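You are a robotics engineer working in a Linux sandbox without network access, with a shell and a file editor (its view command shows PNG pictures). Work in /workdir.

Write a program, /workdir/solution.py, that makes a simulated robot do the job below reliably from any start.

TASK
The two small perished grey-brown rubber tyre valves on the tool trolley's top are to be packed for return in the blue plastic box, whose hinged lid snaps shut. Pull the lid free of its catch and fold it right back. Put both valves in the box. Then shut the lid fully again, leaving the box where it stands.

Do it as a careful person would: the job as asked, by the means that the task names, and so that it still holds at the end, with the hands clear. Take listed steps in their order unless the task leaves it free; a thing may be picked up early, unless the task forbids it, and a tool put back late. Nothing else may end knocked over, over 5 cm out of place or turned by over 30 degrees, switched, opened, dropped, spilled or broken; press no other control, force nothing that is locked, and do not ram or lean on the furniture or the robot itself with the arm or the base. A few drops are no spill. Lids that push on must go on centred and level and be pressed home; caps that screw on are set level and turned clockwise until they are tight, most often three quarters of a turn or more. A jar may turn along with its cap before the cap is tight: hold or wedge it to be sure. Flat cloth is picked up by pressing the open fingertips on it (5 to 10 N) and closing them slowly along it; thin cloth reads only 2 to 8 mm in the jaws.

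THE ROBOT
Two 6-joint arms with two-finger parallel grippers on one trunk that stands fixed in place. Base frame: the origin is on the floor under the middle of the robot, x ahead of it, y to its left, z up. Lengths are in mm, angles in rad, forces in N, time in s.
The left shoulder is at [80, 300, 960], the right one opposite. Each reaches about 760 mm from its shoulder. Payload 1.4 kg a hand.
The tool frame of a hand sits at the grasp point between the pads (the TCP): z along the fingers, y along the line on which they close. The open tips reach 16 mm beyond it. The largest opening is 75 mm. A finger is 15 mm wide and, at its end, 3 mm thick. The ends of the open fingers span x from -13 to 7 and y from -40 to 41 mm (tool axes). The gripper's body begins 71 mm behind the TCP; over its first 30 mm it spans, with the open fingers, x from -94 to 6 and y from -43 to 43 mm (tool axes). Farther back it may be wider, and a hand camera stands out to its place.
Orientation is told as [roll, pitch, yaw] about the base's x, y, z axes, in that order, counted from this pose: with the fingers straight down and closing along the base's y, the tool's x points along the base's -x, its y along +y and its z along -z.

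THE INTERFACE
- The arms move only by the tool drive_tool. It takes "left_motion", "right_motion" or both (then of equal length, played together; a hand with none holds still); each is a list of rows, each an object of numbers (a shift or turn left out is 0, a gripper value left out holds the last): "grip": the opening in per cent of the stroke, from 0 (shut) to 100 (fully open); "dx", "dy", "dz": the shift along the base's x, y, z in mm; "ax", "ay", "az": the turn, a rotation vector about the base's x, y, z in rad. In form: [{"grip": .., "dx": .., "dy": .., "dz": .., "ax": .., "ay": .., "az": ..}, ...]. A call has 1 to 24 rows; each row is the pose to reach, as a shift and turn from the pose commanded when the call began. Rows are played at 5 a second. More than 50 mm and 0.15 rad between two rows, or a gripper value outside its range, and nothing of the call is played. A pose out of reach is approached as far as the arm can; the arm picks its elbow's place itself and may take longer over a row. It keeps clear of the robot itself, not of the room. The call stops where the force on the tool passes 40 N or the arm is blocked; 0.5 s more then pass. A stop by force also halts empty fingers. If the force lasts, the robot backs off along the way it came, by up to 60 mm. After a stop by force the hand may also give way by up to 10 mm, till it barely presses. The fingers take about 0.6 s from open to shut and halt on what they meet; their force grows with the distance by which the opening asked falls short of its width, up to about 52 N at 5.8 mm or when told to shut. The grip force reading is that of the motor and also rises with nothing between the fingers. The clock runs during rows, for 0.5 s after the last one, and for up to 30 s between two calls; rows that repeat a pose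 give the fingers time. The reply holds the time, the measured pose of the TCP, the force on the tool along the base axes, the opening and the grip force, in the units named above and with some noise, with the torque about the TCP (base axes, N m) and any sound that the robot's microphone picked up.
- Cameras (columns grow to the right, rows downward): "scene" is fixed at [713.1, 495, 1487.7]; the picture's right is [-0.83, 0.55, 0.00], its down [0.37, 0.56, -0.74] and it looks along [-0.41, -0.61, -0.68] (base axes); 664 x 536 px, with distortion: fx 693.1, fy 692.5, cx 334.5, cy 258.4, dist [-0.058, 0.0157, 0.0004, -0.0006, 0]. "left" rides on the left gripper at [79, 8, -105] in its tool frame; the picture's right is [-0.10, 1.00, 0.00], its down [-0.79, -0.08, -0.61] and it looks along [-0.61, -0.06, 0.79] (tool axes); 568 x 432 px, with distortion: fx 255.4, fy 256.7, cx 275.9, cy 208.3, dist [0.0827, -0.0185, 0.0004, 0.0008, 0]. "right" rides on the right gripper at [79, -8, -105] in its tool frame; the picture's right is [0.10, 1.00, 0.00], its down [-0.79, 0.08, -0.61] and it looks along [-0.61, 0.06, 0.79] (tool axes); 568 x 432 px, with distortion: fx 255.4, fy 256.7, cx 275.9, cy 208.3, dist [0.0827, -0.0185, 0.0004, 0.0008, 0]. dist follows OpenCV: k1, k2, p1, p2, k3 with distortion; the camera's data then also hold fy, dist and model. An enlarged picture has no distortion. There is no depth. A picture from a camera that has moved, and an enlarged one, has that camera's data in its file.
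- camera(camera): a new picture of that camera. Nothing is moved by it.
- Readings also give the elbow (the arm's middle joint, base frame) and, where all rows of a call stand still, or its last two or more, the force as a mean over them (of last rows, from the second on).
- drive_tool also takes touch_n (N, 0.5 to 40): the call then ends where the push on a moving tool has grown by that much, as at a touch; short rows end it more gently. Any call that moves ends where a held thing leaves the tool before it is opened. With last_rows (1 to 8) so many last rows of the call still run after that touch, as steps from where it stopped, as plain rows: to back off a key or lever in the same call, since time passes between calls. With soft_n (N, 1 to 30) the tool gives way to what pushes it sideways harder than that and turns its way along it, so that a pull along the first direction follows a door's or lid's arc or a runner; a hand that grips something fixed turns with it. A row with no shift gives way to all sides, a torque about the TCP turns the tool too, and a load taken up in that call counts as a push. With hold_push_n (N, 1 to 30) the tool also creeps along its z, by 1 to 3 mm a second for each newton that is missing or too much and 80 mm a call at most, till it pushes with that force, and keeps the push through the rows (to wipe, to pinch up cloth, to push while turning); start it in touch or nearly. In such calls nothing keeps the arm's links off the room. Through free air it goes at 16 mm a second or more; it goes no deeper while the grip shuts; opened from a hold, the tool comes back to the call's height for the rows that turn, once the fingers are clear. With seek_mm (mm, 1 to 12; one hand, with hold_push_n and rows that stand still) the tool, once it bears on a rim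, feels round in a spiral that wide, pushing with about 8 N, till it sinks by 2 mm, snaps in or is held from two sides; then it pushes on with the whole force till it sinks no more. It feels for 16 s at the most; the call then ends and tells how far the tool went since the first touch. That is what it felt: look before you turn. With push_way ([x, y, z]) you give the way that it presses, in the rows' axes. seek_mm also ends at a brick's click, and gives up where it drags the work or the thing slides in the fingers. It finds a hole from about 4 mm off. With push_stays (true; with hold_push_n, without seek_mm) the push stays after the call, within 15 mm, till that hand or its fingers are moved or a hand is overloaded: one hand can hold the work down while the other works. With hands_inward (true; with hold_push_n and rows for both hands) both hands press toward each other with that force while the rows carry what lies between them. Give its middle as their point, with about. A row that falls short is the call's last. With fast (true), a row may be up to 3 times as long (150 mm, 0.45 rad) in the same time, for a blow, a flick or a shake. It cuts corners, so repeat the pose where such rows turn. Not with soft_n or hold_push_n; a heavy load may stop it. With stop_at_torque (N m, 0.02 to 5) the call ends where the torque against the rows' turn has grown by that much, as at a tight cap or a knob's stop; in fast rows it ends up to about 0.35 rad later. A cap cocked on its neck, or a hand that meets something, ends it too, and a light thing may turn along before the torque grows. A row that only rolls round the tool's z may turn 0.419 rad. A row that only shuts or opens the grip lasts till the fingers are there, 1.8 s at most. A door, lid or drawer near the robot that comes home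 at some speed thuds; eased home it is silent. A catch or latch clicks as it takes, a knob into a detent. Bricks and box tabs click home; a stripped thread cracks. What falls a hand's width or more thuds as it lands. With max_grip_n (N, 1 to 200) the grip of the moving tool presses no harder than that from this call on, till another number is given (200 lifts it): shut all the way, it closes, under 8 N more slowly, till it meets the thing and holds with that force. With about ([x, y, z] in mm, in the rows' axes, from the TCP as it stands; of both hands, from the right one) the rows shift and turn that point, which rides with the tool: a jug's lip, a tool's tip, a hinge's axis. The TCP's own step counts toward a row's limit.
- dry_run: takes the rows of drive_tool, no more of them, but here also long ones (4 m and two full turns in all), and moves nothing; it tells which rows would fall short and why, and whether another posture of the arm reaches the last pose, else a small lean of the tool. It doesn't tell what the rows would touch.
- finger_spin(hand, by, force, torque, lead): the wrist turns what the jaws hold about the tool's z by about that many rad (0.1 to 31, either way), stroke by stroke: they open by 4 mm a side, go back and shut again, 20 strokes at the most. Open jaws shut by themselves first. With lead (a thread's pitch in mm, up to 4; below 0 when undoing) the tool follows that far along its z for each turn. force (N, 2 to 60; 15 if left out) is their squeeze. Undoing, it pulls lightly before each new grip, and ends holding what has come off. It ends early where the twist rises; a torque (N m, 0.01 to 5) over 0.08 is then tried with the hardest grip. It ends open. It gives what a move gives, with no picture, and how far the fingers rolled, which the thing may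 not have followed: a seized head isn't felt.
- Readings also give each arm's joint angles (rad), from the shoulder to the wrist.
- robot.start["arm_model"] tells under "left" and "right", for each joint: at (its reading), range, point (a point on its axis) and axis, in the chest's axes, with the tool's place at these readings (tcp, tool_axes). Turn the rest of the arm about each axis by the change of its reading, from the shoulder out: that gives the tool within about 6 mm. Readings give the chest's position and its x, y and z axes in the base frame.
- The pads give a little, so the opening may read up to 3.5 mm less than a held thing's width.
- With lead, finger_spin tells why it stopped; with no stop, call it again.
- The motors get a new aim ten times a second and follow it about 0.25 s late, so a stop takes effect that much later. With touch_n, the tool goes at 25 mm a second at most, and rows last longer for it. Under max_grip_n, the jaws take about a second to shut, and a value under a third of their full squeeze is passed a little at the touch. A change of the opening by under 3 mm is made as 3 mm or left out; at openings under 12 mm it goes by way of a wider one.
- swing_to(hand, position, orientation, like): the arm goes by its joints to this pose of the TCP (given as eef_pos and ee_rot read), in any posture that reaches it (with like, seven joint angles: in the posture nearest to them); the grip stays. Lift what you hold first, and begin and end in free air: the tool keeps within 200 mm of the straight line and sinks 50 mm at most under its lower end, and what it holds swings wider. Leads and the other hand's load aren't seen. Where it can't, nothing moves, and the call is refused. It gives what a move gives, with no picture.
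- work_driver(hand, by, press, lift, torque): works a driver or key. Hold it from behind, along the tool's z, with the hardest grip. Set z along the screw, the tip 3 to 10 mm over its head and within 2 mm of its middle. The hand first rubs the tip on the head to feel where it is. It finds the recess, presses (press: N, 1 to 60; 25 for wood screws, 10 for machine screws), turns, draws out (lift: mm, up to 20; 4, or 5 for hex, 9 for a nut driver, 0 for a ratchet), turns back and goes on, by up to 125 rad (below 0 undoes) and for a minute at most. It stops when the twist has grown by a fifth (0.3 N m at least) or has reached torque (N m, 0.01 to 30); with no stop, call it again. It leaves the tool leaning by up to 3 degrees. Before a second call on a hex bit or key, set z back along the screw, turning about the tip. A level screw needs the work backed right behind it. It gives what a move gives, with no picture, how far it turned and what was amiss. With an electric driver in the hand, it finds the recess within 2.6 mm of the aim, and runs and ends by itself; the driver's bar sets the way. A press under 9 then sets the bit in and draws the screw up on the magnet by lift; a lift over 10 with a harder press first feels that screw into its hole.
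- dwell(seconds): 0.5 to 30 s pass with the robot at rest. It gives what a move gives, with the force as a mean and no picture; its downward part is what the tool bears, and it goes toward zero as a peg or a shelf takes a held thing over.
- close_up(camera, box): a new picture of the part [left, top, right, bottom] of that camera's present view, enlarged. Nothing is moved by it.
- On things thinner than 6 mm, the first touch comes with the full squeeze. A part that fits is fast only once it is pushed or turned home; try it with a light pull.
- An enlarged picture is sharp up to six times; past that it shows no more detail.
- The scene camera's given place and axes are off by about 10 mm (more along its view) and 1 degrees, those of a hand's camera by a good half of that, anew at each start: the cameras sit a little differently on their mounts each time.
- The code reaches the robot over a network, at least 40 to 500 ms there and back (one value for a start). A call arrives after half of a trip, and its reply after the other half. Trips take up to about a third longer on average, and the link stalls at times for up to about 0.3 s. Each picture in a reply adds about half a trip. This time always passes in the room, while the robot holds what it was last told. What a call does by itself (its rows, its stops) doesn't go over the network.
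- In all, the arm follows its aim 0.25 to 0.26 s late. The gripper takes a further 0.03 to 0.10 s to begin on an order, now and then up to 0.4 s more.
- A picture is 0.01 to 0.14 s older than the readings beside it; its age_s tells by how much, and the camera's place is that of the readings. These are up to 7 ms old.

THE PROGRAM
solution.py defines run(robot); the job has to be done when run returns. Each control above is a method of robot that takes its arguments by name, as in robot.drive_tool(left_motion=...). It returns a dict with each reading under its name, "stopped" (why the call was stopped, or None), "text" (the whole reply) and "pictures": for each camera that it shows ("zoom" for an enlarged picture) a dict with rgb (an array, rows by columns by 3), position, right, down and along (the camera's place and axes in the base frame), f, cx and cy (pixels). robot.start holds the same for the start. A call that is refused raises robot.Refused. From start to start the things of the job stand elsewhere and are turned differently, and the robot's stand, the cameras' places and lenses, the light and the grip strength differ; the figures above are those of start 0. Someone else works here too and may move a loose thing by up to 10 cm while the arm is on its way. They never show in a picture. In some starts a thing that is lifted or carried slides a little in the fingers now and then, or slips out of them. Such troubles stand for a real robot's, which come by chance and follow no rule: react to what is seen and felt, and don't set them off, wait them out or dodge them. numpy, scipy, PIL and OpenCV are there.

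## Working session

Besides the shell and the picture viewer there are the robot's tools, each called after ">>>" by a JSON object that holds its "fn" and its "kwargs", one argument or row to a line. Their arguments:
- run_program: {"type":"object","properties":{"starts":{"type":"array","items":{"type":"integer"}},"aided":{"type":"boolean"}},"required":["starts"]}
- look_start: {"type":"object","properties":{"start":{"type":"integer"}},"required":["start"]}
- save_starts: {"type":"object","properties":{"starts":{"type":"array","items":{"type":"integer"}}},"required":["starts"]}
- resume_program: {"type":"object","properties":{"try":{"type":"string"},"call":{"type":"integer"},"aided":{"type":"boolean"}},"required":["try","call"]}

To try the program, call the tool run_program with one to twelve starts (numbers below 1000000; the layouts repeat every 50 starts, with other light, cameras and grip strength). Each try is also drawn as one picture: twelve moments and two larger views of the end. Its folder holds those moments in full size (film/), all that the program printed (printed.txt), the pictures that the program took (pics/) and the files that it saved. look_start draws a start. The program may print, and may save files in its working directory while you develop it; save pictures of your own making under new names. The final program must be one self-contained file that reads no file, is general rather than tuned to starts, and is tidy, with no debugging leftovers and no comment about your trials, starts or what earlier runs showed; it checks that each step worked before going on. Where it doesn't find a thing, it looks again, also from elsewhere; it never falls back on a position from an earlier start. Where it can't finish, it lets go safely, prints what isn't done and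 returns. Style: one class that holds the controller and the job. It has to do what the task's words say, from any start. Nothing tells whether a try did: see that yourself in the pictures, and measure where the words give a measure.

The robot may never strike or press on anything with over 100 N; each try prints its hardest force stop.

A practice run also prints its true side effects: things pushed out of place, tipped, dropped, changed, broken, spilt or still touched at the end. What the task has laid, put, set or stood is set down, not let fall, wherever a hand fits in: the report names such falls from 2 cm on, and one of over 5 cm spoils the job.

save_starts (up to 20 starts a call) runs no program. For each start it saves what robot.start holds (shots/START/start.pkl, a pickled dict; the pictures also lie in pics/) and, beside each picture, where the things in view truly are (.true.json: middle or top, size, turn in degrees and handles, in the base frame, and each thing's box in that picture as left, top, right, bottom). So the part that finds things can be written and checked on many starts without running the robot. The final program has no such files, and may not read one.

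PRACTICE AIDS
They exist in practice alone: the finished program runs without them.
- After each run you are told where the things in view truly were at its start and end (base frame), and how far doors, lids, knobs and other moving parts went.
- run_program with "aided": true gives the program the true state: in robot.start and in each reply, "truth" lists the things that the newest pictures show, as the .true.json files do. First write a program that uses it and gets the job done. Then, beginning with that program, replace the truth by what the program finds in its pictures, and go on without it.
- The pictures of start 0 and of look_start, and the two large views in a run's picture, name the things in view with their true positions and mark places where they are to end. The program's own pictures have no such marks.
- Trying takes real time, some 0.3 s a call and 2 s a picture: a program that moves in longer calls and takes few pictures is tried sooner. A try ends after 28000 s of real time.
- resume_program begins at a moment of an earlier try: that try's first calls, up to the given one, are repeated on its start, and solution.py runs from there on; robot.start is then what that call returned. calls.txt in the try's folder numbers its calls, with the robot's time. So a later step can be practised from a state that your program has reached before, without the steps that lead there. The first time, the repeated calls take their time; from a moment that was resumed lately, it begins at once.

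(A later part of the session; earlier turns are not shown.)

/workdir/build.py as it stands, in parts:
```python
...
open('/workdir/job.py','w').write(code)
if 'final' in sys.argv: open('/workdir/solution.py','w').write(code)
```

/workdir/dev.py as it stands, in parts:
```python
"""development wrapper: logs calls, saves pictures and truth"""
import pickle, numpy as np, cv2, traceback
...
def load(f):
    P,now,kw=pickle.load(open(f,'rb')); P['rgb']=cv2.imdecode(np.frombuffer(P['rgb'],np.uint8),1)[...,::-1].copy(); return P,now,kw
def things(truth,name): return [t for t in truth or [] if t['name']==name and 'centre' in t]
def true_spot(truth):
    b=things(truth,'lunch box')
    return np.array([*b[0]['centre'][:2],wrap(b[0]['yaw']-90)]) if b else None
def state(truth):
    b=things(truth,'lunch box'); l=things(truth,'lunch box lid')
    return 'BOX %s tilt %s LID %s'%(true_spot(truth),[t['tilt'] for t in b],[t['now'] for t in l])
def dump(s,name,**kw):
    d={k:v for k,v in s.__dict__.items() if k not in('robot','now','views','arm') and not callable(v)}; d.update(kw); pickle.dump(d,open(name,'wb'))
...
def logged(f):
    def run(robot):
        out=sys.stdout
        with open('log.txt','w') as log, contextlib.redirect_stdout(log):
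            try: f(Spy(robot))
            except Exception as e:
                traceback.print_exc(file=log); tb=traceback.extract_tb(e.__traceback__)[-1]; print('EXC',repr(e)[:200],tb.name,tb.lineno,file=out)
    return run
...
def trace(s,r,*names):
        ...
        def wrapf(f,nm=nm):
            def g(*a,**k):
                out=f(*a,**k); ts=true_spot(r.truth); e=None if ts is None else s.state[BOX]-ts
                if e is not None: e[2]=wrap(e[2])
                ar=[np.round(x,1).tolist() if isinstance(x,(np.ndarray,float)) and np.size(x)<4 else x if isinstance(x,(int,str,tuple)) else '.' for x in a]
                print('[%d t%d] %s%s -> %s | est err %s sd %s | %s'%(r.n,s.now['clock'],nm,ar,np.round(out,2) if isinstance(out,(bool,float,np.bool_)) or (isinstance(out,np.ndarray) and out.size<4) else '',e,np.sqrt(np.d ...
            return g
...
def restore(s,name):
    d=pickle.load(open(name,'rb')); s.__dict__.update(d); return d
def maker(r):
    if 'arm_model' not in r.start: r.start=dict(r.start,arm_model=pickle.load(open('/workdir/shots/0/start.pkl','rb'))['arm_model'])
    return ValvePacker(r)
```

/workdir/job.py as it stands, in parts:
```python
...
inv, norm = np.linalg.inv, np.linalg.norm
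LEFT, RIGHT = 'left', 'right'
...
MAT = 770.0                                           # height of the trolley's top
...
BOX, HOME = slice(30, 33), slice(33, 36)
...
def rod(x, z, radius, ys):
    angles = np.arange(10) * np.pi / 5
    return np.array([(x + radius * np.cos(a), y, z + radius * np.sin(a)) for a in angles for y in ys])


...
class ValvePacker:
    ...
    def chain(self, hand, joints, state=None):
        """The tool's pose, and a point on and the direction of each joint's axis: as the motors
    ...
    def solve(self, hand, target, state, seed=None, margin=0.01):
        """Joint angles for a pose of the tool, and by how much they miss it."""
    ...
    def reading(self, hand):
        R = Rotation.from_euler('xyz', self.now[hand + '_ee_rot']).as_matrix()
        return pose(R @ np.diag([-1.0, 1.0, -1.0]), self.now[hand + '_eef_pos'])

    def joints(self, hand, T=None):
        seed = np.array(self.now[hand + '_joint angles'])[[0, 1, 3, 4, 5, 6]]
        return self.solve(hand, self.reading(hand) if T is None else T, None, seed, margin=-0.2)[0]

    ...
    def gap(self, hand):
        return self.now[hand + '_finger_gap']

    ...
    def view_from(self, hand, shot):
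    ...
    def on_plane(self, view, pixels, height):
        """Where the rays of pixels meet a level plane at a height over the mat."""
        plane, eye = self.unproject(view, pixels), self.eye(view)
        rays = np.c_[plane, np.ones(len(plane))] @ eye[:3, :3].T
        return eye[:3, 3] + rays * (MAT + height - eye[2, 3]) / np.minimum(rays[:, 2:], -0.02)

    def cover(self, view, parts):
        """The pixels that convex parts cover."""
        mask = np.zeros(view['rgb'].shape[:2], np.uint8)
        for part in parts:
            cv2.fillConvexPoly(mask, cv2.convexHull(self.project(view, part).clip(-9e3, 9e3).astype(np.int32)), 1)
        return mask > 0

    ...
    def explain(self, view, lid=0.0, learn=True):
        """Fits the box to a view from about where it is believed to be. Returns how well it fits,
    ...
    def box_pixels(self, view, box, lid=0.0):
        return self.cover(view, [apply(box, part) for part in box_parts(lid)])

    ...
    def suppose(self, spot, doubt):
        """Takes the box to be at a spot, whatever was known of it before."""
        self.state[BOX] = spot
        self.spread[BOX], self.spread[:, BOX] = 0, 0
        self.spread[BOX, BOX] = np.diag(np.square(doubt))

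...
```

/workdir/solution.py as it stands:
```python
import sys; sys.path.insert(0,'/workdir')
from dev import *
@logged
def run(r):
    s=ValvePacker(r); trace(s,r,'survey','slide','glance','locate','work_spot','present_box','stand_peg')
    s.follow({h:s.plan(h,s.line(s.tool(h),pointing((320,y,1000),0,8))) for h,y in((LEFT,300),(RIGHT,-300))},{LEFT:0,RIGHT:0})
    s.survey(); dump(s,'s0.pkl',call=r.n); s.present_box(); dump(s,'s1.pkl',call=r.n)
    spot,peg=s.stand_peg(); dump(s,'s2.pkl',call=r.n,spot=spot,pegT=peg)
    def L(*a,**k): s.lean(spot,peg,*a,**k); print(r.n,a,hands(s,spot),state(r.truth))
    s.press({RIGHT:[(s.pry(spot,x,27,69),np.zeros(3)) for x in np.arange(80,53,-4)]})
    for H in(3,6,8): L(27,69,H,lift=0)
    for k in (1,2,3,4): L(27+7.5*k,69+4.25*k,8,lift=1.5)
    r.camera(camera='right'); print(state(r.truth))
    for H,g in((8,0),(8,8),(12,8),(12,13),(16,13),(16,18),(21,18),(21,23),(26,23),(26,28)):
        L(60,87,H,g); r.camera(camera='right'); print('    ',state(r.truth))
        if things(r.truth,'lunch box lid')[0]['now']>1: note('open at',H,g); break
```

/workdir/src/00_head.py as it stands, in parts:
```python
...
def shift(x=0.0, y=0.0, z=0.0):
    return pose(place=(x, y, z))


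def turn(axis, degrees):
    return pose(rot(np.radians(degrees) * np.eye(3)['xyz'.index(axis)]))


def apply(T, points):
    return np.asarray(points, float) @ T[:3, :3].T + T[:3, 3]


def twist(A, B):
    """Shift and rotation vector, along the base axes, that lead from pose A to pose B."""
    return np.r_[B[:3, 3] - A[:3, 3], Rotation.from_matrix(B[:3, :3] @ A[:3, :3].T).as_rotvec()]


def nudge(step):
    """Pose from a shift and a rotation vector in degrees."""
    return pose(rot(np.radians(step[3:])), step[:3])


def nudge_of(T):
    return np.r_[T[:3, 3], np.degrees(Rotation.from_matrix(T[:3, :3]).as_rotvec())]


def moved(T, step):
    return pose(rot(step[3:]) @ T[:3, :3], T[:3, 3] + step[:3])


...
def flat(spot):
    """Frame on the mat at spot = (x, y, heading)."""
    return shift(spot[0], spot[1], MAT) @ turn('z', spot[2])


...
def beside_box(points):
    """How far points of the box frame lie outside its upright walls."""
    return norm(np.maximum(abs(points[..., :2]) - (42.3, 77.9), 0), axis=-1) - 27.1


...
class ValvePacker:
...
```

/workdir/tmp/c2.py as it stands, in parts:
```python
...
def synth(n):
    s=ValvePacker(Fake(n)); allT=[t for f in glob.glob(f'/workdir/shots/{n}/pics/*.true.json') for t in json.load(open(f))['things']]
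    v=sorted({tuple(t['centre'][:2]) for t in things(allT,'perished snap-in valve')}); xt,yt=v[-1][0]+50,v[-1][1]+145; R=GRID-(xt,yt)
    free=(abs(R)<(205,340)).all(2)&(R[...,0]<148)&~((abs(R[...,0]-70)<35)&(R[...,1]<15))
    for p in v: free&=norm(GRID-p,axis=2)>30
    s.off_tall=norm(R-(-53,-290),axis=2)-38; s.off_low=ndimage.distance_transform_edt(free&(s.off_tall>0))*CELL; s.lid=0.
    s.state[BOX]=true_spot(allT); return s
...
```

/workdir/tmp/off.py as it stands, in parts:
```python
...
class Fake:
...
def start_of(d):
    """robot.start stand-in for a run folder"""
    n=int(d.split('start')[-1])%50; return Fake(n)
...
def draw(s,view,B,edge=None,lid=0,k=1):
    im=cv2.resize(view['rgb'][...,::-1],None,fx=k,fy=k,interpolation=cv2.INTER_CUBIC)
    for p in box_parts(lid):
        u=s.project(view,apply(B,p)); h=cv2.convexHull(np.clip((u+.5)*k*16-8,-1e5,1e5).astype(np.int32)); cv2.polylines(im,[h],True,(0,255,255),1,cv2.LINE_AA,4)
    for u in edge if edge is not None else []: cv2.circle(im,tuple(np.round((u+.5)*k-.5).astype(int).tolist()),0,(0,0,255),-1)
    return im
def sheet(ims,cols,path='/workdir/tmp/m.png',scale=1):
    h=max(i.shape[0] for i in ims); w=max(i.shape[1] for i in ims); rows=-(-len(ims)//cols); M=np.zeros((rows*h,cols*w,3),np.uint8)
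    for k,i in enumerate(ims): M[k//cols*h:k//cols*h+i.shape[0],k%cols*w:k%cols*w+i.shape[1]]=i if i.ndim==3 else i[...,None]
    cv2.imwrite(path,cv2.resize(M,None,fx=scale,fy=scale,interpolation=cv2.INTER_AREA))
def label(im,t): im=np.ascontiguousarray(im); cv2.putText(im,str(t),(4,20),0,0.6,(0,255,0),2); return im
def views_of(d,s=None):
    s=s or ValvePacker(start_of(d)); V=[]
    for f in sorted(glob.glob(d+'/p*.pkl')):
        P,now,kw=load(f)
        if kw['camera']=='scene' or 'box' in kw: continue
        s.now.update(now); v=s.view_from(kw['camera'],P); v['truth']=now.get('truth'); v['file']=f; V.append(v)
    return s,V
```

```bash
cd /workdir && sed -i "s/np.round(out,2) if isinstance(out,(bool,float,np.bool_)) or (isinstance(out,np.ndarray) and out.size<4) else ''/out if isinstance(out,(bool,int,float,np.bool_)) or (isinstance(out,np.ndarray) and out.size<4) else ''/; s/traceback.print_exc(file=log)/traceback.print_exc(limit=-3,file=log,chain=False)/" dev.py
cat > tmp/smoke.py <<'E'
"""runs solution.py against a kinematic stand-in: catches coding errors only"""
from off import *
import gc,runpy,job
class Sim:
    Refused=RuntimeError
    def __init__(r,n):
        r.start=Fake(n).start; r.k=ValvePacker(r); r.now={k:v for k,v in r.start.items() if k not in('pictures','arm_model')}; r.k.now=r.now
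        r.all=[t for f in glob.glob(f'/workdir/shots/{n}/pics/*.true.json') for t in json.load(open(f))['things']]; r.spot=true_spot(r.all)
        r.valves=[np.array(p) for p in sorted({tuple(t['centre'][:2]) for t in things(r.all,'perished snap-in valve')})]; r.t=r.valves[-1]+(50,145)
        r.mount={h:r.k.view_from(h,r.start['pictures'][h])['mount'] for h in(LEFT,RIGHT)}; r.start=dict(r.start,truth=r.all); r.now['clock']=0; r.s=None; r.held=None
    def ctl(r):
        if r.s is None: r.s=[o for o in gc.get_objects() if type(o).__name__=='ValvePacker' and o is not r.k][-1]
        return r.s
    def reply(r,**k): return dict(r.now,stopped=None,text='',truth=r.all,**k)
    def dwell(r,seconds): return r.reply()
    def drive_tool(r,left_motion=None,right_motion=None,**kw):
        text=''
        for h,rows in((LEFT,left_motion),(RIGHT,right_motion)):
            if not rows: continue
            assert len(rows)<=24; A=r.k.reading(h); last=A; q=r.k.joints(h)
            for row in rows:
                T=moved(A,np.array([row.get(k,0) for k in('dx','dy','dz','ax','ay','az')])); e=twist(last,T); last=T
                assert norm(e[:3])<=50 and norm(e[3:])<=.15,e
                q,miss=r.k.solve(h,T,None,q,0)
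                if miss>3: print('   short',h,round(miss))
            r.now[h+'_eef_pos']=T[:3,3]; r.now[h+'_ee_rot']=Rotation.from_matrix(T[:3,:3]@np.diag([-1,1,-1.])).as_euler('xyz'); r.now[h+'_joint angles']=np.insert(q,2,0)
            if 'grip' in row:
                assert 0<=row['grip']<=100; g=row['grip']*.75; tip=apply(T,(0,0,9))
                if h==RIGHT:
                    if r.held is None and g<5 and r.now[h+'_finger_gap']>20: r.held=next((i for i,v in enumerate(r.valves) if norm(tip-(*v,MAT+8))<25),None)
                    if r.held is not None and g>16: r.valves[r.held]=tip[:2]; r.held=None
                    if r.held is not None: g=13
                r.now[h+'_finger_gap']=g
            r.now['clock']+=len(rows)*.2
        return r.reply()
    def camera(r,camera):
        s=r.ctl(); k=r.k; P=dict(r.start['pictures'][camera]); E=k.reading(camera)@r.mount[camera]
        P.update(position=E[:3,3],right=E[:3,0],down=E[:3,1],along=E[:3,2]); v=k.view_from(camera,P); im=np.full(P['rgb'].shape,170,np.uint8)
        xy=k.on_plane(v,np.argwhere(np.ones(im.shape[:2]))[:,::-1],0)[:,:2].reshape(*im.shape[:2],2); im[(abs(xy-r.t)<(212,347)).all(2)]=50
        if s.touched and np.diag(s.spread)[BOX].max()>100: r.spot=s.state[BOX].copy()
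        im[k.box_pixels(v,flat(r.spot),s.lid or 0)]=(90,135,220)
        for i,p in enumerate(r.valves):
            if i==r.held or (beside_box(apply(inv(flat(r.spot)),(*p,0)))<0 and (s.lid or 0)<90): continue
            im[k.cover(v,[apply(flat((*p,40))@turn('z',90),rod(0,8,8,(-14,18)))])]=(140,128,105); im[k.cover(v,[apply(flat((*p,40))@turn('z',90),rod(0,8,4,(-26,-14)))])]=(70,95,50)
        P['rgb']=cv2.GaussianBlur(im,(0,0),.6); return dict(pictures={camera:P},text='',truth=r.all)
os.makedirs('/workdir/tmp/smoke',exist_ok=True); os.chdir('/workdir/tmp/smoke')
runpy.run_path('/workdir/solution.py')['run'](Sim(int(sys.argv[1])))
E
cd tmp; time python smoke.py 7; tail -n 22 smoke/log.txt | cut -c1-150 | head -12
```

```text
45 (57.0, 86.0, 8) R tip [-46.8  -6.6  91.1] th 90 gap 0.0 gf 0.1 F [ 0.5 -0.5  0.2] | L tip [ -70.3  -78.6 -136.4] F [ 0.2 -0.3  0. ] BOX [475. 206. 
BOX [475. 206. -12.] tilt [0, 0, 0] LID [-0.0, -0.0, -0.0]
47 (60, 87, 8, 0) R tip [-58.8  -7.5  87.3] th 90 gap 0.0 gf 0.1 F [ 0.5 -0.5  0.2] | L tip [ -70.3  -78.6 -136.4] F [ 0.2 -0.3  0. ] BOX [475. 206. -
     BOX [475. 206. -12.] tilt [0, 0, 0] LID [-0.0, -0.0, -0.0]
49 (60, 87, 8, 8) R tip [-70.6  -8.   87.5] th 90 gap 8.0 gf 0.1 F [ 0.5 -0.5  0.2] | L tip [ -70.3  -78.6 -136.4] F [ 0.2 -0.3  0. ] BOX [475. 206. -
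     BOX [475. 206. -12.] tilt [0, 0, 0] LID [-0.0, -0.0, -0.0]
51 (60, 87, 12, 8) R tip [-86.7 -13.4  94.6] th 91 gap 8.0 gf 0.1 F [ 0.5 -0.5  0.2] | L tip [ -60.8  -81.2 -135.2] F [ 0.2 -0.3  0. ] BOX [475. 206. 
     BOX [475. 206. -12.] tilt [0, 0, 0] LID [-0.0, -0.0, -0.0]
53 (60, 87, 12, 13) R tip [-100.4  -15.3   92.6] th 91 gap 13.0 gf 0.1 F [ 0.5 -0.5  0.2] | L tip [ -60.8  -81.2 -135.2] F [ 0.2 -0.3  0. ] BOX [475. 
     BOX [475. 206. -12.] tilt [0, 0, 0] LID [-0.0, -0.0, -0.0]
55 (60, 87, 16, 13) R tip [-104.7  -26.7  104.6] th 92 gap 13.0 gf 0.1 F [ 0.5 -0.5  0.2] | L tip [ -51.3  -84.  -133.7] F [ 0.2 -0.3  0. ] BOX [475. 
     BOX [475. 206. -12.] tilt [0, 0, 0] LID [-0.0, -0.0, -0.0]
real	0m13.149s
user	0m15.492s
sys	0m0.264s
```

>>> {"fn": "run_program", "kwargs": {
  "starts": [57],
  "aided": true
}}

```text
start 57: the program ran to its end; ended at 181 s after 99 calls; force stops 0; side effects: lunch box was pushed out of place; fit trolley is still touched; lunch box is still touched; lunch box lid is still touched; picture: runs/042_start57/film.png
truly, at the start (base frame, mm): lunch box lid middle [478.0, 205.0, 837.0], turned to -0.0 degrees (shut 0.0, open 105.0); perished snap-in valve middle [523.0, -100.0, 779.0], turned -133.0 degrees; perished snap-in valve middle [523.0, -149.0, 779.0], turned -172.0 degrees; leak finder bottle middle [520.0, -245.0, 865.0], turned -110.0 degrees; lunch box middle [475.0, 206.0, 791.0], turned 78.0 degrees; fire hose nozzle middle [670.0, -465.0, 975.0], turned -90.0 degrees; paste brush middle [643.0, -73.0, 778.0], turned -98.0 degrees; sockets drawer middle [488.0, 45.0, 676.0], slid to 0.0 (shut 0.0, open 349.0); spanners drawer middle [488.0, 45.0, 601.0], slid to 0.0 (shut 0.0, open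 349.0); long tyre lever middle [740.0, 45.0, 777.0], turned -88.0 degrees
truly, at the end (base frame, mm): lunch box lid middle [496.0, 237.0, 851.0], turned to 0.1 degrees (shut 0.0, open 105.0); perished snap-in valve middle [523.0, -100.0, 779.0], turned -133.0 degrees; lunch box top [495.0, 227.0, 788.0], turned -12.0 degrees; perished snap-in valve middle [523.0, -149.0, 779.0], turned -172.0 degrees; lunch box middle [495.0, 230.0, 805.0], turned -12.0 degrees; sockets drawer middle [488.0, 45.0, 676.0], slid to 0.0 (shut 0.0, open 349.0); spanners drawer middle [488.0, 45.0, 601.0], slid to 0.0 (shut 0.0, open 349.0); long tyre lever middle [740.0, 45.0, 777.0], turned -88.0 degrees; paste brush middle [643.0, -73.0, 778.0], turned -98.0 degrees; valves drawer middle [481.0, 45.0, 510.0], slid to 0.0 (shut 0.0, open 349.0); fitting trolley middle [573.0, 45.0, 395.0], turned -90.0 degrees; leak finder bottle middle [520.0, -245.0, 865.0], turned -110.0 degrees
truly, parts that move: lunch box lid turns from 0 (shut) to 105 (open) degrees: -0 at the start, -0 to 0.1 on the way, 0.1 at the end; sockets drawer slides from 0 (shut) to 349 (open) mm: 0 at the start, 0 to 0 on the way, 0 at the end; spanners drawer slides from 0 (shut) to 349 (open) mm: 0 at the start, 0 to 0 on the way, 0 at the end; valves drawer slides from 0 (shut) to 349 (open) mm: 0 at the start, 0 to 0 on the way, 0 at the end; found parts drawer slides from 0 (shut) to 120 (open) mm: 0 at the start, 0 to 0 on the way, 0 at the end; air tools drawer slides from 0 (shut) to 349 (open) mm: 0 at the start, 0 to 0 on the way, 0 at the end
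```

```bash
cd /workdir && cut -c1-200 runs/042_start57/log.txt
```

```text
[24 t46] survey[] ->  | est err [5.2 4.  0.8] sd [4.  3.9 1. ] | BOX [475. 206. -12.] tilt [0] LID [-0.0]
[24 t46] work_spot[] -> [ 510.  210. -108.] | est err [5.2 4.  0.8] sd [4.  3.9 1. ] | BOX [475. 206. -12.] tilt [0] LID [-0.0]
[27 t59] glance['left', 'right'] -> True | est err [4.7 3.7 1.1] sd [4.  3.7 0.7] | BOX [475. 206. -12.] tilt [0] LID [-0.0]
[31 t69] glance['left', 'right'] -> True | est err [10.2  5.2  1.6] sd [3.8 3.6 0.5] | BOX [503. 210. -57.] tilt [0] LID [-0.0]
[31 t69] slide[(90, 0), '.'] ->  | est err [10.2  5.2  1.6] sd [3.8 3.6 0.5] | BOX [503. 210. -57.] tilt [0] LID [-0.0]
[34 t76] glance['left', 'right'] -> True | est err [8.5 5.4 1.7] sd [3.7 3.5 0.5] | BOX [503. 210. -57.] tilt [0] LID [-0.0]
[38 t85] glance['left', 'right'] -> True | est err [26.1  7.   2.2] sd [3.5 3.4 0.5] | BOX [493. 206. -88.] tilt [0] LID [-0.0]
[38 t85] slide[(180, 0), '.'] ->  | est err [26.1  7.   2.2] sd [3.5 3.4 0.5] | BOX [493. 206. -88.] tilt [0] LID [-0.0]
[41 t90] glance['left', 'right'] -> True | est err [25.4  7.4  2.1] sd [3.5 3.4 0.5] | BOX [493. 206. -88.] tilt [0] LID [-0.0]
[44 t97] glance['left', 'right'] -> True | est err [24.7  4.8  1.6] sd [3.5 3.3 0.5] | BOX [480. 208. -95.] tilt [0] LID [-0.0]
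[44 t97] slide[(180, 0), '.'] ->  | est err [24.7  4.8  1.6] sd [3.5 3.3 0.5] | BOX [480. 208. -95.] tilt [0] LID [-0.0]
[47 t101] glance['left', 'right'] -> True | est err [23.4  4.7  1.5] sd [3.4 3.2 0.5] | BOX [480. 208. -95.] tilt [0] LID [-0.0]
[50 t108] glance['left', 'right'] -> True | est err [25.5  3.1  1.7] sd [3.5 3.2 0.5] | BOX [481. 210. -98.] tilt [0] LID [-0.0]
[50 t108] slide[(180, 0), '.'] ->  | est err [25.5  3.1  1.7] sd [3.5 3.2 0.5] | BOX [481. 210. -98.] tilt [0] LID [-0.0]
[53 t111] glance['left', 'right'] -> True | est err [24.3  3.3  1.6] sd [3.3 3.1 0.5] | BOX [481. 210. -98.] tilt [0] LID [-0.0]
[56 t118] glance['left', 'right'] -> True | est err [10.9  3.6  1. ] sd [3.5 3.1 0.6] | BOX [ 481.  211. -101.] tilt [0] LID [-0.0]
[56 t118] slide[(180, 0), '.'] ->  | est err [10.9  3.6  1. ] sd [3.5 3.1 0.6] | BOX [ 481.  211. -101.] tilt [0] LID [-0.0]
[59 t121] glance['left', 'right'] -> True | est err [11.   5.2  1.6] sd [3.3 3.  0.5] | BOX [ 481.  211. -101.] tilt [0] LID [-0.0]
[62 t128] glance['left', 'right'] -> True | est err [25.7  2.3  1.8] sd [3.3 3.  0.5] | BOX [ 492.  212. -103.] tilt [0] LID [-0.0]
[62 t128] slide[(180, 0), '.'] ->  | est err [25.7  2.3  1.8] sd [3.3 3.  0.5] | BOX [ 492.  212. -103.] tilt [0] LID [-0.0]
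[62 t128] present_box[] ->  | est err [25.7  2.3  1.8] sd [3.3 3.  0.5] | BOX [ 492.  212. -103.] tilt [0] LID [-0.0]
[65 t134] glance['left', 'right'] -> True | est err [23.7  2.5  1.9] sd [3.1 2.9 0.4] | BOX [ 492.  212. -103.] tilt [0] LID [-0.0]
[70 t144] stand_peg[] ->  | est err [23.7  2.5  1.9] sd [3.1 2.9 0.4] | BOX [ 492.  212. -103.] tilt [0] LID [-0.0]
72 (27, 69, 3) R tip [54.  -3.6 25.5] th 70 gap 0.0 gf 45.8 F [-0.7  1.6 -2. ] | L tip [-76.7  -3.2 -14.3] F [-1.8 -0.2 21.7] BOX [ 494.  225. -101.] tilt [0] LID [-0.0]
73 (27, 69, 6) R tip [50.9 -4.  24.2] th 69 gap 0.0 gf 46.2 F [ 8.8 -5.1  1.3] | L tip [-76.5  -3.1 -15. ] F [-0.7 -4.1 23.5] BOX [ 493.  228. -103.] tilt [0] LID [-0.0]
74 (27, 69, 8) R tip [49.5 -3.7 21.3] th 69 gap 0.0 gf 46.1 F [11.2 -4.7  2.2] | L tip [-76.2  -3.4 -13.9] F [-2.9 -2.4 19.8] BOX [ 493.  228. -103.] tilt [1] LID [-0.0]
75 (34.5, 73.25, 8) R tip [50.1 -1.  31.8] th 73 gap 0.0 gf 45.5 F [ 8.2 -0.3  0.7] | L tip [-76.   -3.6 -15.4] F [-1.6 -2.1 23.5] BOX [ 493.  228. -103.] tilt [1] LID [-0.0]
76 (42.0, 77.5, 8) R tip [50.1 -1.1 34.8] th 76 gap 0.0 gf 46.1 F [ 6.2  1.2 -0.6] | L tip [-75.9  -3.5 -15.2] F [-2.4 -4.2 24.8] BOX [ 492.  229. -103.] tilt [2] LID [-0.0]
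77 (49.5, 81.75, 8) R tip [50.2  0.3 48.5] th 82 gap 0.0 gf 45.9 F [8.7 0.6 0.6] | L tip [-75.9  -3.5 -14.1] F [-4.8 -0.1 20.2] BOX [ 492.  227. -103.] tilt [8] LID [-0.0]
78 (57.0, 86.0, 8) R tip [49.5  1.  61. ] th 87 gap 0.0 gf 46.0 F [10.7 -4.3  2.3] | L tip [-76.1  -3.3 -15.1] F [-1.5 -4.2 25. ] BOX [ 492.  226. -103.] tilt [13] LID [-0.0]
BOX [ 492.  226. -103.] tilt [13] LID [-0.0]
80 (60, 87, 8, 0) R tip [49.7  0.9 59.9] th 87 gap 0.0 gf 45.8 F [11.3 -3.3  2.2] | L tip [-75.9  -2.9 -13.8] F [-3.6 -2.6 19. ] BOX [ 492.  226. -103.] tilt [13] LID [-0.0]
     BOX [ 492.  226. -103.] tilt [13] LID [-0.0]
82 (60, 87, 8, 8) R tip [49.5  1.6 56.5] th 87 gap 8.1 gf 0.4 F [ 5.5  1.8 -4.2] | L tip [-76.2  -3.3 -15.2] F [-1.5 -3.2 24.3] BOX [ 493.  226. -103.] tilt [11] LID [-0.0]
     BOX [ 493.  226. -103.] tilt [11] LID [-0.0]
84 (60, 87, 12, 8) R tip [48.9  1.  57.1] th 87 gap 8.1 gf 0.1 F [ 9.7  0.9 -2.9] | L tip [-75.2  -3.6 -15.4] F [-5.2 -2.2 24. ] BOX [ 493.  226. -103.] tilt [11] LID [-0.0]
     BOX [ 493.  226. -103.] tilt [11] LID [-0.0]
86 (60, 87, 12, 13) R tip [49.   1.  55.3] th 87 gap 12.8 gf 0.2 F [10.3 -0.3 -2.3] | L tip [-75.2  -3.1 -13.9] F [-3.9 -1.7 20.6] BOX [ 493.  226. -103.] tilt [12] LID [-0.0]
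     BOX [ 493.  226. -103.] tilt [12] LID [-0.0]
88 (60, 87, 16, 13) R tip [47.8  0.8 55.7] th 87 gap 12.8 gf 0.0 F [18.  -4.2  0.8] | L tip [-74.5  -3.5 -14.9] F [-5.9 -3.2 23.8] BOX [ 493.  226. -102.] tilt [12] LID [-0.0]
     BOX [ 493.  226. -102.] tilt [12] LID [-0.0]
90 (60, 87, 16, 18) R tip [47.5  1.5 55.2] th 87 gap 17.7 gf 0.2 F [14.6 -0.5 -2.7] | L tip [-74.8  -3.2 -13.5] F [-6.3 -1.1 18.8] BOX [ 493.  227. -102.] tilt [12] LID [-0.0]
     BOX [ 493.  227. -102.] tilt [12] LID [-0.0]
92 (60, 87, 21, 18) R tip [46.7  0.9 55. ] th 87 gap 18.0 gf 0.6 F [13.5  5.4 -4.9] | L tip [-73.2  -4.  -15.1] F [-9.3 -3.5 22.4] BOX [ 493.  227. -102.] tilt [12] LID [-0.0]
     BOX [ 493.  227. -102.] tilt [12] LID [-0.0]
94 (60, 87, 21, 23) R tip [46.5  1.2 53.9] th 87 gap 22.9 gf 0.0 F [13.6  4.8 -5.2] | L tip [-73.8  -3.5 -13.3] F [-8.9 -2.4 18.9] BOX [ 494.  227. -102.] tilt [12] LID [-0.0]
     BOX [ 494.  227. -102.] tilt [12] LID [-0.0]
96 (60, 87, 26, 23) R tip [44.6  1.  54.6] th 86 gap 22.9 gf 0.3 F [20.6  2.9 -3.7] | L tip [-72.8  -4.7 -15.5] F [-10.9  -3.8  22.8] BOX [ 494.  228. -102.] tilt [12] LID [-0.0]
     BOX [ 494.  228. -102.] tilt [12] LID [-0.0]
98 (60, 87, 26, 28) R tip [42.2  1.8 54.2] th 86 gap 27.0 gf 0.0 F [22.1  0.6 -2.2] | L tip [-75.5  -3.2 -13.2] F [-10.4  -2.7  19.8] BOX [ 495.  230. -102.] tilt [12] LID [0.1]
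     BOX [ 495.  230. -102.] tilt [12] LID [0.1]
```

```bash
cd /workdir/tmp && cat > v5.py <<'E'
from off import *
d=sys.argv[1]; s=ValvePacker(start_of(d)); restore(s,d+'/'+sys.argv[2]); ims=[]
for n in sys.argv[3:]:
    f=glob.glob(d+'/p%03d_*.pkl'%int(n))[0]; P,now,kw=load(f); s.now.update(now); v=s.view_from(kw['camera'],P); ts=true_spot(now['truth'])
    im=draw(s,v,flat(ts if ts is not None else s.state[BOX]),lid=([t['now'] for t in things(now['truth'],'lunch box lid')]+[0])[0]); im[v['hidden']]=im[v['hidden']]*.7+(0,30,0); ims.append(label(im,n))
sheet(ims,4,scale=.8)
E
python v5.py /workdir/runs/042_start57 s0.pkl 26 27 37 38 64 65 79 99
```

```text
(no output)
```

View /workdir/tmp/m.png

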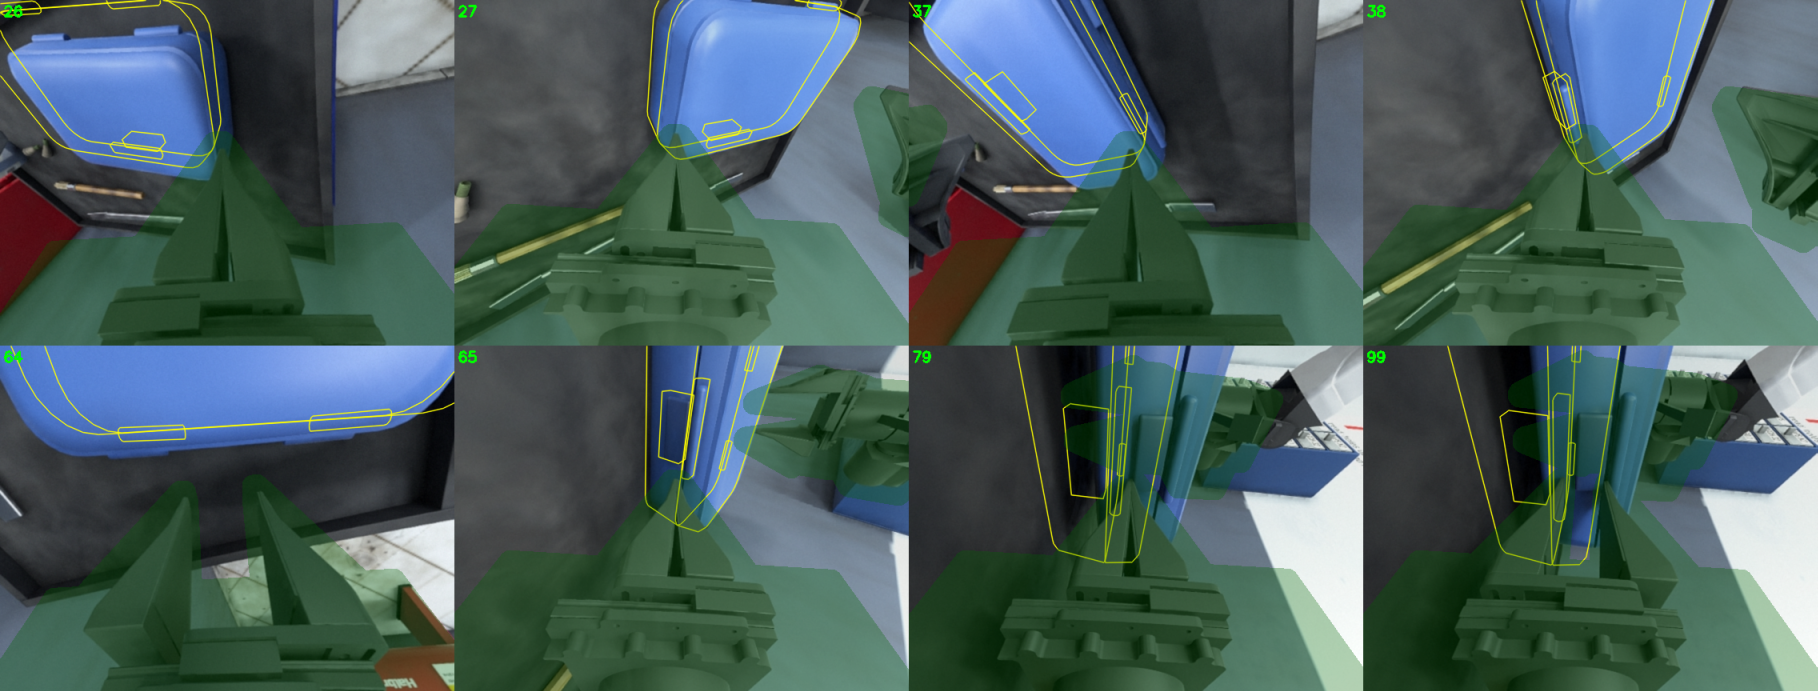

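```bash
cd /workdir/tmp && cat > v6.py <<'E'
from off import *
d=sys.argv[1]
for nm in('s0','s1','s2'):
    st=pickle.load(open(d+'/%s.pkl'%nm,'rb'))['state']; print(nm,st[:15],'|',st[15:30])
s,V=views_of(d)
for h in(LEFT,RIGHT):
    v=[v for v in V if v['hand']==h][0]; print(h,v['mount'][:3,3],v['mount'][:3,2],v['K'][0,0],v['dist'])
for v in V[:24]:
    s.state=pickle.load(open(d+'/s0.pkl','rb'))['state']; ts=true_spot(v['truth'])
    if ts is None: continue
    s.suppose(ts,(30,30,10)); s.spread[:30,:30]=np.diag(np.r_[ARM_DOUBT,ARM_DOUBT]**2)*9
    q=s.explain(v,learn=False)
    if q: print(v['file'][-10:-4],'%.2f %.2f'%(q,v['close']),nudge_of(inv(shift(*ts[:2],MAT))@v['box']@turn('z',-ts[2])),np.degrees(v['joints']).round())
E
python v6.py /workdir/runs/042_start57
```

```text
s0 [-0.  -0.2  0.1  8.4 -0.4  2.4 -0.3 -1.  -8.6 -0.1 -1.   6.1 -0.3 -0.  -0.1] | [-0.1 -0.   0.  -0.2  0.2  1.1  0.4  0.2  2.4 -0.3  4.4  2.2 -0.4  0.1  0.1]
s1 [ 0.3 -0.2  0.8  7.6 -0.6  2.9 -1.1 -2.3 -8.1 -5.5 -0.5  6.6 -0.2  0.4  0.4] | [-0.2 -0.7 -0.5  1.2 -0.1  0.8  2.4 -1.2  5.7  1.6  1.2  5.4 -0.6  0.  -0. ]
s2 [ 0.4 -0.4  0.7  7.9 -0.5  3.2 -0.6 -2.4 -9.4 -5.9 -0.   5.2 -0.2  0.4  0.4] | [-0.1 -0.6 -0.4  1.2 -0.2  0.7  2.4 -1.3  5.8  1.6  1.4  5.7 -0.5  0.1 -0. ]
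left [  78.8    8.8 -104.5] [-0.6 -0.1  0.8] 255.4 [ 0.1 -0.   0.   0.   0. ]
right [  79.    -8.3 -104.1] [-0.6  0.1  0.8] 255.4 [ 0.1 -0.   0.   0.   0. ]
p004_l 0.96 0.89 [ 1.4  3.6  0.5 -0.3 -0.2  0.5] [18.  6. 81. 77. 90.  1.]
p007_l 0.97 0.89 [ 8.9  3.8 -1.5 -0.  -0.7  0.9] [ 15.  24.  61.  81.  91. -93.]
p009_l 0.98 0.95 [ 5.6  3.   0.9 -0.4 -0.8  0.8] [ 15.  17.  72.  76.  91. -44.]
p011_l 0.99 0.99 [ 4.4  4.5  1.   0.3 -0.6  1. ] [14. 17. 71. 76. 91. 21.]
p013_l 0.97 0.94 [ 6.8  7.5 -1.8  0.6  0.9  1.3] [13. 24. 62. 81. 91. 80.]
p015_l 0.97 1.00 [-0.6 -2.2 -0.7 -1.  -0.8  0.7] [49. 25. 56. 71. 92.  1.]
p020_r 0.98 0.97 [ 5.2  4.4 -0.2 -0.  -0.1  0.8] [50. 42. 49. 61. 89. 69.]
p022_r 0.97 0.92 [ 4.8  3.2 -0.3 -0.3  0.3  0.9] [51. 45. 44. 64. 90. -1.]
p024_r 0.98 0.92 [ 5.5  4.6  0.2  0.4 -0.3  0.9] [ 51.  44.  46.  63.  90. -51.]
p026_l 0.97 0.90 [23.2  7.7 -2.8  0.2  0.1  1.2] [-11.  49.  54.  73.  72. -25.]
p027_r 0.98 0.93 [ 4.8  3.6 -2.4  0.2 -0.1  1. ] [36. 48. 64. 43. 75. 48.]
p030_l 0.99 0.91 [15.2 11.2  6.7 -1.1 -1.1  1.7] [  3.  41.  69.  34.  81. -63.]
p031_r 0.98 0.94 [ 5.5  4.7 -0.3  0.3 -1.3  1.1] [ 52.  38.  83.  31.  98. 112.]
p033_l 0.97 0.96 [ 3.5  3.8 -2.7  0.5  0.3  1.2] [-11.  22.  95.  46.  72.  23.]
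p034_r 0.90 0.60 [13.3 13.2 -4.8  1.5 -3.9 -1.7] [35. 63. 45. 22. 65.  2.]
p037_l 0.97 0.86 [28.7  9.6 -2.6 -1.2 -0.3  1.9] [ -5.  52.  46.  73.  71. -27.]
p038_r 0.99 0.99 [ 3.6  3.4  1.2 -1.1 -0.6  0.7] [38. 49. 68. 28. 77. 58.]
p040_l 0.98 0.98 [21.6 11.2 -0.7  0.9 -0.3  2.1] [-9. 48. 55. 71. 71. -8.]
p041_r 0.97 0.85 [ 7.4  5.1 -1.7 -0.2 -1.3  0.3] [34. 57. 53. 29. 69. 33.]
p043_l 0.98 0.96 [24.6 10.7 -1.   0.5 -0.4  1.6] [ -5.  52.  49.  71.  71. -28.]
p044_r 0.99 0.98 [ 4.8  3.2  0.5 -0.7 -0.3  0.5] [38. 49. 66. 29. 77. 57.]
p046_l 0.98 0.97 [21.8 10.2 -0.8  1.  -0.2  1.4] [ -8.  47.  57.  70.  71. -15.]
p047_r 0.99 0.95 [ 5.3  3.4 -0.4 -0.4 -0.5  0.4] [36. 56. 53. 36. 72. 41.]
```

```bash
cd /workdir/tmp && cat > cal.py <<'E'
from off import *
from scipy.optimize import least_squares
def observations(d):
    f=d+'/obs.pkl'
    if os.path.exists(f): return ValvePacker(start_of(d)),pickle.load(open(f,'rb'))
    s,V=views_of(d); O=[]; st=pickle.load(open(d+'/s0.pkl','rb'))['state'] if os.path.exists(d+'/s0.pkl') else pickle.load(open('states.pkl','rb'))[d]
    for v in V:
        ts=true_spot(v['truth']); 
        if ts is None or things(v['truth'],'lunch box')[0]['tilt']: continue
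        lid=([t['now'] for t in things(v['truth'],'lunch box lid')]+[0])[0]
        s.state=st.copy(); s.suppose(ts,(30,30,10)); s.spread[:30,:30]=np.diag(np.r_[ARM_DOUBT,ARM_DOUBT]**2)*9
        if s.explain(v,lid,learn=False)>.93 and v['close']>.7:
            rel=inv(s.eye(v))@v['box']; x,C,m=s.fit(v,v['edge'],lambda x:nudge(x)@rel,np.diag([30,30,30,10,10,10.])**2,lid)
            O.append(dict(hand=v['hand'],joints=v['joints'],mount=v['mount'],rel=nudge(x)@rel,C=C,ts=ts,n=v['file'][-10:-4]))
    pickle.dump(O,open(f,'wb')); return s,O
def solve(s,O,h,doubt,extra=None,ne=0,ed=1):
    O=[o for o in O if o['hand']==h]
    def res(x,show=False):
        st=np.zeros(36); st[ARM[h]]=x[:15]; R=[]
        for o in O:
            v=dict(o); 
            if extra: v['joints']=o['joints']+extra(s,h,o['joints'],x[15:])
            B=s.eye(v,st)@o['rel']; e=nudge_of(o['rel']@inv(inv(s.eye(v,st))@flat(o['ts'])))
            R.append(np.linalg.solve(np.linalg.cholesky(o['C']+np.diag([2,2,1.5,.3,.3,.4])**2),e))
            if show: print('  ',o['n'],nudge_of(inv(shift(*o['ts'][:2],MAT))@B@turn('z',-o['ts'][2])),np.degrees(o['joints']).round())
        return np.r_[np.ravel(R),x[:15]/doubt,x[15:]/ed]
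    r=least_squares(res,np.zeros(15+ne)); return r,res,len(O)
if __name__=='__main__':
    s,O=observations(sys.argv[1])
    for h in(LEFT,RIGHT):
        for k in(1,10):
            r,res,n=solve(s,O,h,ARM_DOUBT*k); print(h,k,n,'chi2/dof %.2f'%(2*r.cost/6/n),r.x)
        if h==LEFT: res(r.x,True)
E
python cal.py /workdir/runs/042_start57
```

```text
left 1 18 chi2/dof 2.81 [ -0.4   0.5   0.8   7.4   0.2   0.7 -14.9  -4.1   0.8  -3.3  -7.5  11.   -0.3  -0.4  -0.3]
left 10 18 chi2/dof 2.23 [  0.1   0.4   4.1   4.2  -0.1   0.9 -20.3   0.6  13.4  -4.9 -15.6  21.5  -0.4  -0.1  -0.4]
   p004_l [-9.9 -2.5  1.4  0.   0.1 -1. ] [18.  6. 81. 77. 90.  1.]
   p007_l [-4.1  7.6 -1.1  0.5 -0.  -0.5] [ 15.  24.  61.  81.  91. -93.]
   p009_l [-9.6  1.9  0.9 -0.1 -0.3 -0.7] [ 15.  17.  72.  76.  91. -44.]
   p011_l [-5.2 -0.7  1.7  0.7 -0.3 -0.4] [14. 17. 71. 76. 91. 21.]
   p013_l [ 2.4  4.6 -0.7  1.2  1.1 -0.1] [13. 24. 62. 81. 91. 80.]
   p015_l [ -2.9 -13.4   1.2  -0.6  -1.3  -0.5] [49. 25. 56. 71. 92.  1.]
   p026_l [ 1.3 -1.5 -1.3  0.1  0.2 -0.2] [-11.  49.  54.  73.  72. -25.]
   p030_l [ 0.8 12.3  6.3 -0.4 -0.6  0.4] [  3.  41.  69.  34.  81. -63.]
   p033_l [-14.4  -6.8   0.1   1.2   0.5  -0.1] [-11.  22.  95.  46.  72.  23.]
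   p037_l [ 9.6  0.5 -2.5 -2.2 -0.3  0.6] [ -5.  52.  46.  73.  71. -27.]
   p040_l [ 1.6  1.1  1.2  1.3 -0.3  0.8] [-9. 48. 55. 71. 71. -8.]
   p043_l [ 4.8  2.7  0.   0.7 -0.3  0.2] [ -5.  52.  49.  71.  71. -28.]
   p046_l [ 1.3  0.8  0.9  1.4 -0.2  0.1] [ -8.  47.  57.  70.  71. -15.]
   p049_l [ 6.6 -0.5 -1.7 -1.5  0.1  0.5] [ -6.  52.  49.  71.  71. -27.]
   p052_l [ 3.2  0.9  1.1  1.1 -0.3  0.6] [ -8.  49.  53.  72.  71. -18.]
   p058_l [ 3.4  1.1  1.4  1.4 -0.   0.4] [ -7.  50.  52.  74.  71. -21.]
   p061_l [ 8.1  1.8 -0.1  0.3 -0.2  0.6] [ -5.  50.  50.  70.  71. -27.]
   p064_l [-2.  -1.8 -2.7 -0.5  0.7  0.5] [-11.  46.  71.  56.  81.  66.]
right 1 14 chi2/dof 0.35 [-0.3  0.2 -0.  -0.2 -0.1  1.8 -4.6 -1.7  1.4  0.3  4.5 -0.9 -0.6 -0.   0. ]
right 10 14 chi2/dof 0.25 [-0.8  0.8 -0.7  0.1 -0.3  1.4 -6.8 -2.   2.3  0.6  4.7 -0.7 -0.6  0.   0.1]
```

```bash
cd /workdir/tmp && cat > cal2.py <<'E'
from cal import *
def fitm(s,O,h,model,ne,ed,show=False):
    O=[o for o in O if o['hand']==h]; arm=s.arm[h]
    def res(x,show=False):
        R=[]
        for o in O:
            E=model(s,h,o['joints'],x)@o['mount']@nudge(x[9:15]); e=nudge_of(o['rel']@inv(inv(E)@flat(o['ts'])))
            R.append(np.linalg.solve(np.linalg.cholesky(o['C']+np.diag([2,2,1.5,.3,.3,.4])**2),e))
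            if show: print('  ',o['n'],nudge_of(inv(shift(*o['ts'][:2],MAT))@E@o['rel']@turn('z',-o['ts'][2])),np.degrees(o['joints']).round())
        return np.r_[np.ravel(R),x[:15]/ARM_DOUBT/1.5,x[15:]/ed]
    r=least_squares(res,np.zeros(15+ne))
    if show: res(r.x,True)
    return 2*r.cost/6/len(O),r.x
def st(h,x): z=np.zeros(36); z[ARM[h]]=x[:15]; return z
def base(s,h,q,x): return s.chain(h,q,st(h,x))[0]
def gain(s,h,q,x): return s.chain(h,q+(q-s.arm[h]['at'])*x[15:]/100,st(h,x))[0]
def grav(s,h,q,x):
    T,P,A=s.chain(h,q); com=apply(T,(-35,0,-110)); g=np.array([0,0,-1.])
    tau=np.cross(A,com-P)@g; tau[1:3]+=np.cross(A[1:3],P[3]-P[1:3])@g*.8
    return s.chain(h,q+np.radians(x[15:])*tau/[1,700,500,80,80,80],st(h,x))[0]
def attcp(s,h,q,x):
    T=s.chain(h,q)[0]; U=s.chain(h,q+np.radians(x[:6]))[0]; U[:3,3]=T[:3,3]+x[6:9]; return U
def scale(s,h,q,x):
    T=base(s,h,q,x); T[:3,3]+=x[15:].reshape(3,3)@(T[:3,3]-s.arm[h]['tool'][:3,3])/100; return T
M=dict(base=(base,0,1),gain=(gain,6,5),grav=(grav,6,4),attcp=(attcp,0,1),scale=(scale,9,5))
if __name__=='__main__':
  for d in sys.argv[1:]:
    s,O=observations(d)
    for h in(LEFT,RIGHT):
        R={k:fitm(s,O,h,*m) for k,m in M.items()}; print(d[-8:],h,{k:round(float(v[0]),2) for k,v in R.items()},'wrist %.1f'%R['base'][1][3])
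        if '042' in d and h==LEFT:
            for k in R: print('   ',k,R[k][1])
E
python cal2.py /workdir/runs/042_start57 /workdir/runs/038_*
```

```text
_start57 left {'base': 2.58, 'gain': 1.22, 'grav': 2.28, 'attcp': 5.44, 'scale': 0.99} wrist 6.7
    base [ -0.4   0.6   1.4   6.7   0.1   0.7 -16.4  -2.9   5.   -3.4 -10.2  14.6  -0.4  -0.4  -0.2]
    gain [-0.2  1.6 -0.   5.5  0.   0.9 -8.4 -4.5  5.9 -1.9 -5.6 11.1 -0.3 -0.2 -0.1 -2.9 -4.9 -7.6 -3.   0.5  0.1]
    grav [ 0.4  0.4  0.   5.7  0.1  1.6 -1.5 -2.4  9.  -4.3 -6.8 10.2 -0.6 -0.2 -0.1 -0.  -0.4  4.  -2.1 -1.2  5.6]
    attcp [ -0.7   0.2   0.2   8.7   0.1   0.4  -9.7   2.8  10.   -8.2 -21.4  22.   -0.5  -0.2  -0. ]
    scale [  0.6   0.3  -1.3   9.3  -0.2   1.8  -6.6   2.7   3.7  -2.2 -10.9  13.2  -0.2  -0.3  -0.2  -7.5  -0.7   4.4  -4.4  -2.5  -5.    0.8   0.5  -0.4]
_start57 right {'base': 0.3, 'gain': 0.29, 'grav': 0.29, 'attcp': 0.32, 'scale': 0.28} wrist -0.1
start150 left {'base': 0.28, 'gain': 0.27, 'grav': 0.27, 'attcp': 0.31, 'scale': 0.27} wrist 0.1
start150 right {'base': 0.19, 'gain': 0.15, 'grav': 0.17, 'attcp': 0.25, 'scale': 0.18} wrist 1.6
start153 left {'base': 0.21, 'gain': 0.2, 'grav': 0.19, 'attcp': 1.1, 'scale': 0.18} wrist -4.8
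start153 right {'base': 0.25, 'gain': 0.19, 'grav': 0.21, 'attcp': 0.41, 'scale': 0.23} wrist -2.4
start155 left {'base': 0.26, 'gain': 0.24, 'grav': 0.24, 'attcp': 0.52, 'scale': 0.21} wrist 4.6
start155 right {'base': 0.15, 'gain': 0.14, 'grav': 0.13, 'attcp': 0.19, 'scale': 0.14} wrist -0.0
start159 left {'base': 0.19, 'gain': 0.17, 'grav': 0.17, 'attcp': 0.2, 'scale': 0.18} wrist -0.5
start159 right {'base': 0.18, 'gain': 0.15, 'grav': 0.16, 'attcp': 0.28, 'scale': 0.16} wrist 2.4
start166 left {'base': 0.17, 'gain': 0.15, 'grav': 0.16, 'attcp': 0.23, 'scale': 0.14} wrist 1.6
start166 right {'base': 0.13, 'gain': 0.11, 'grav': 0.12, 'attcp': 0.23, 'scale': 0.12} wrist 1.8
```

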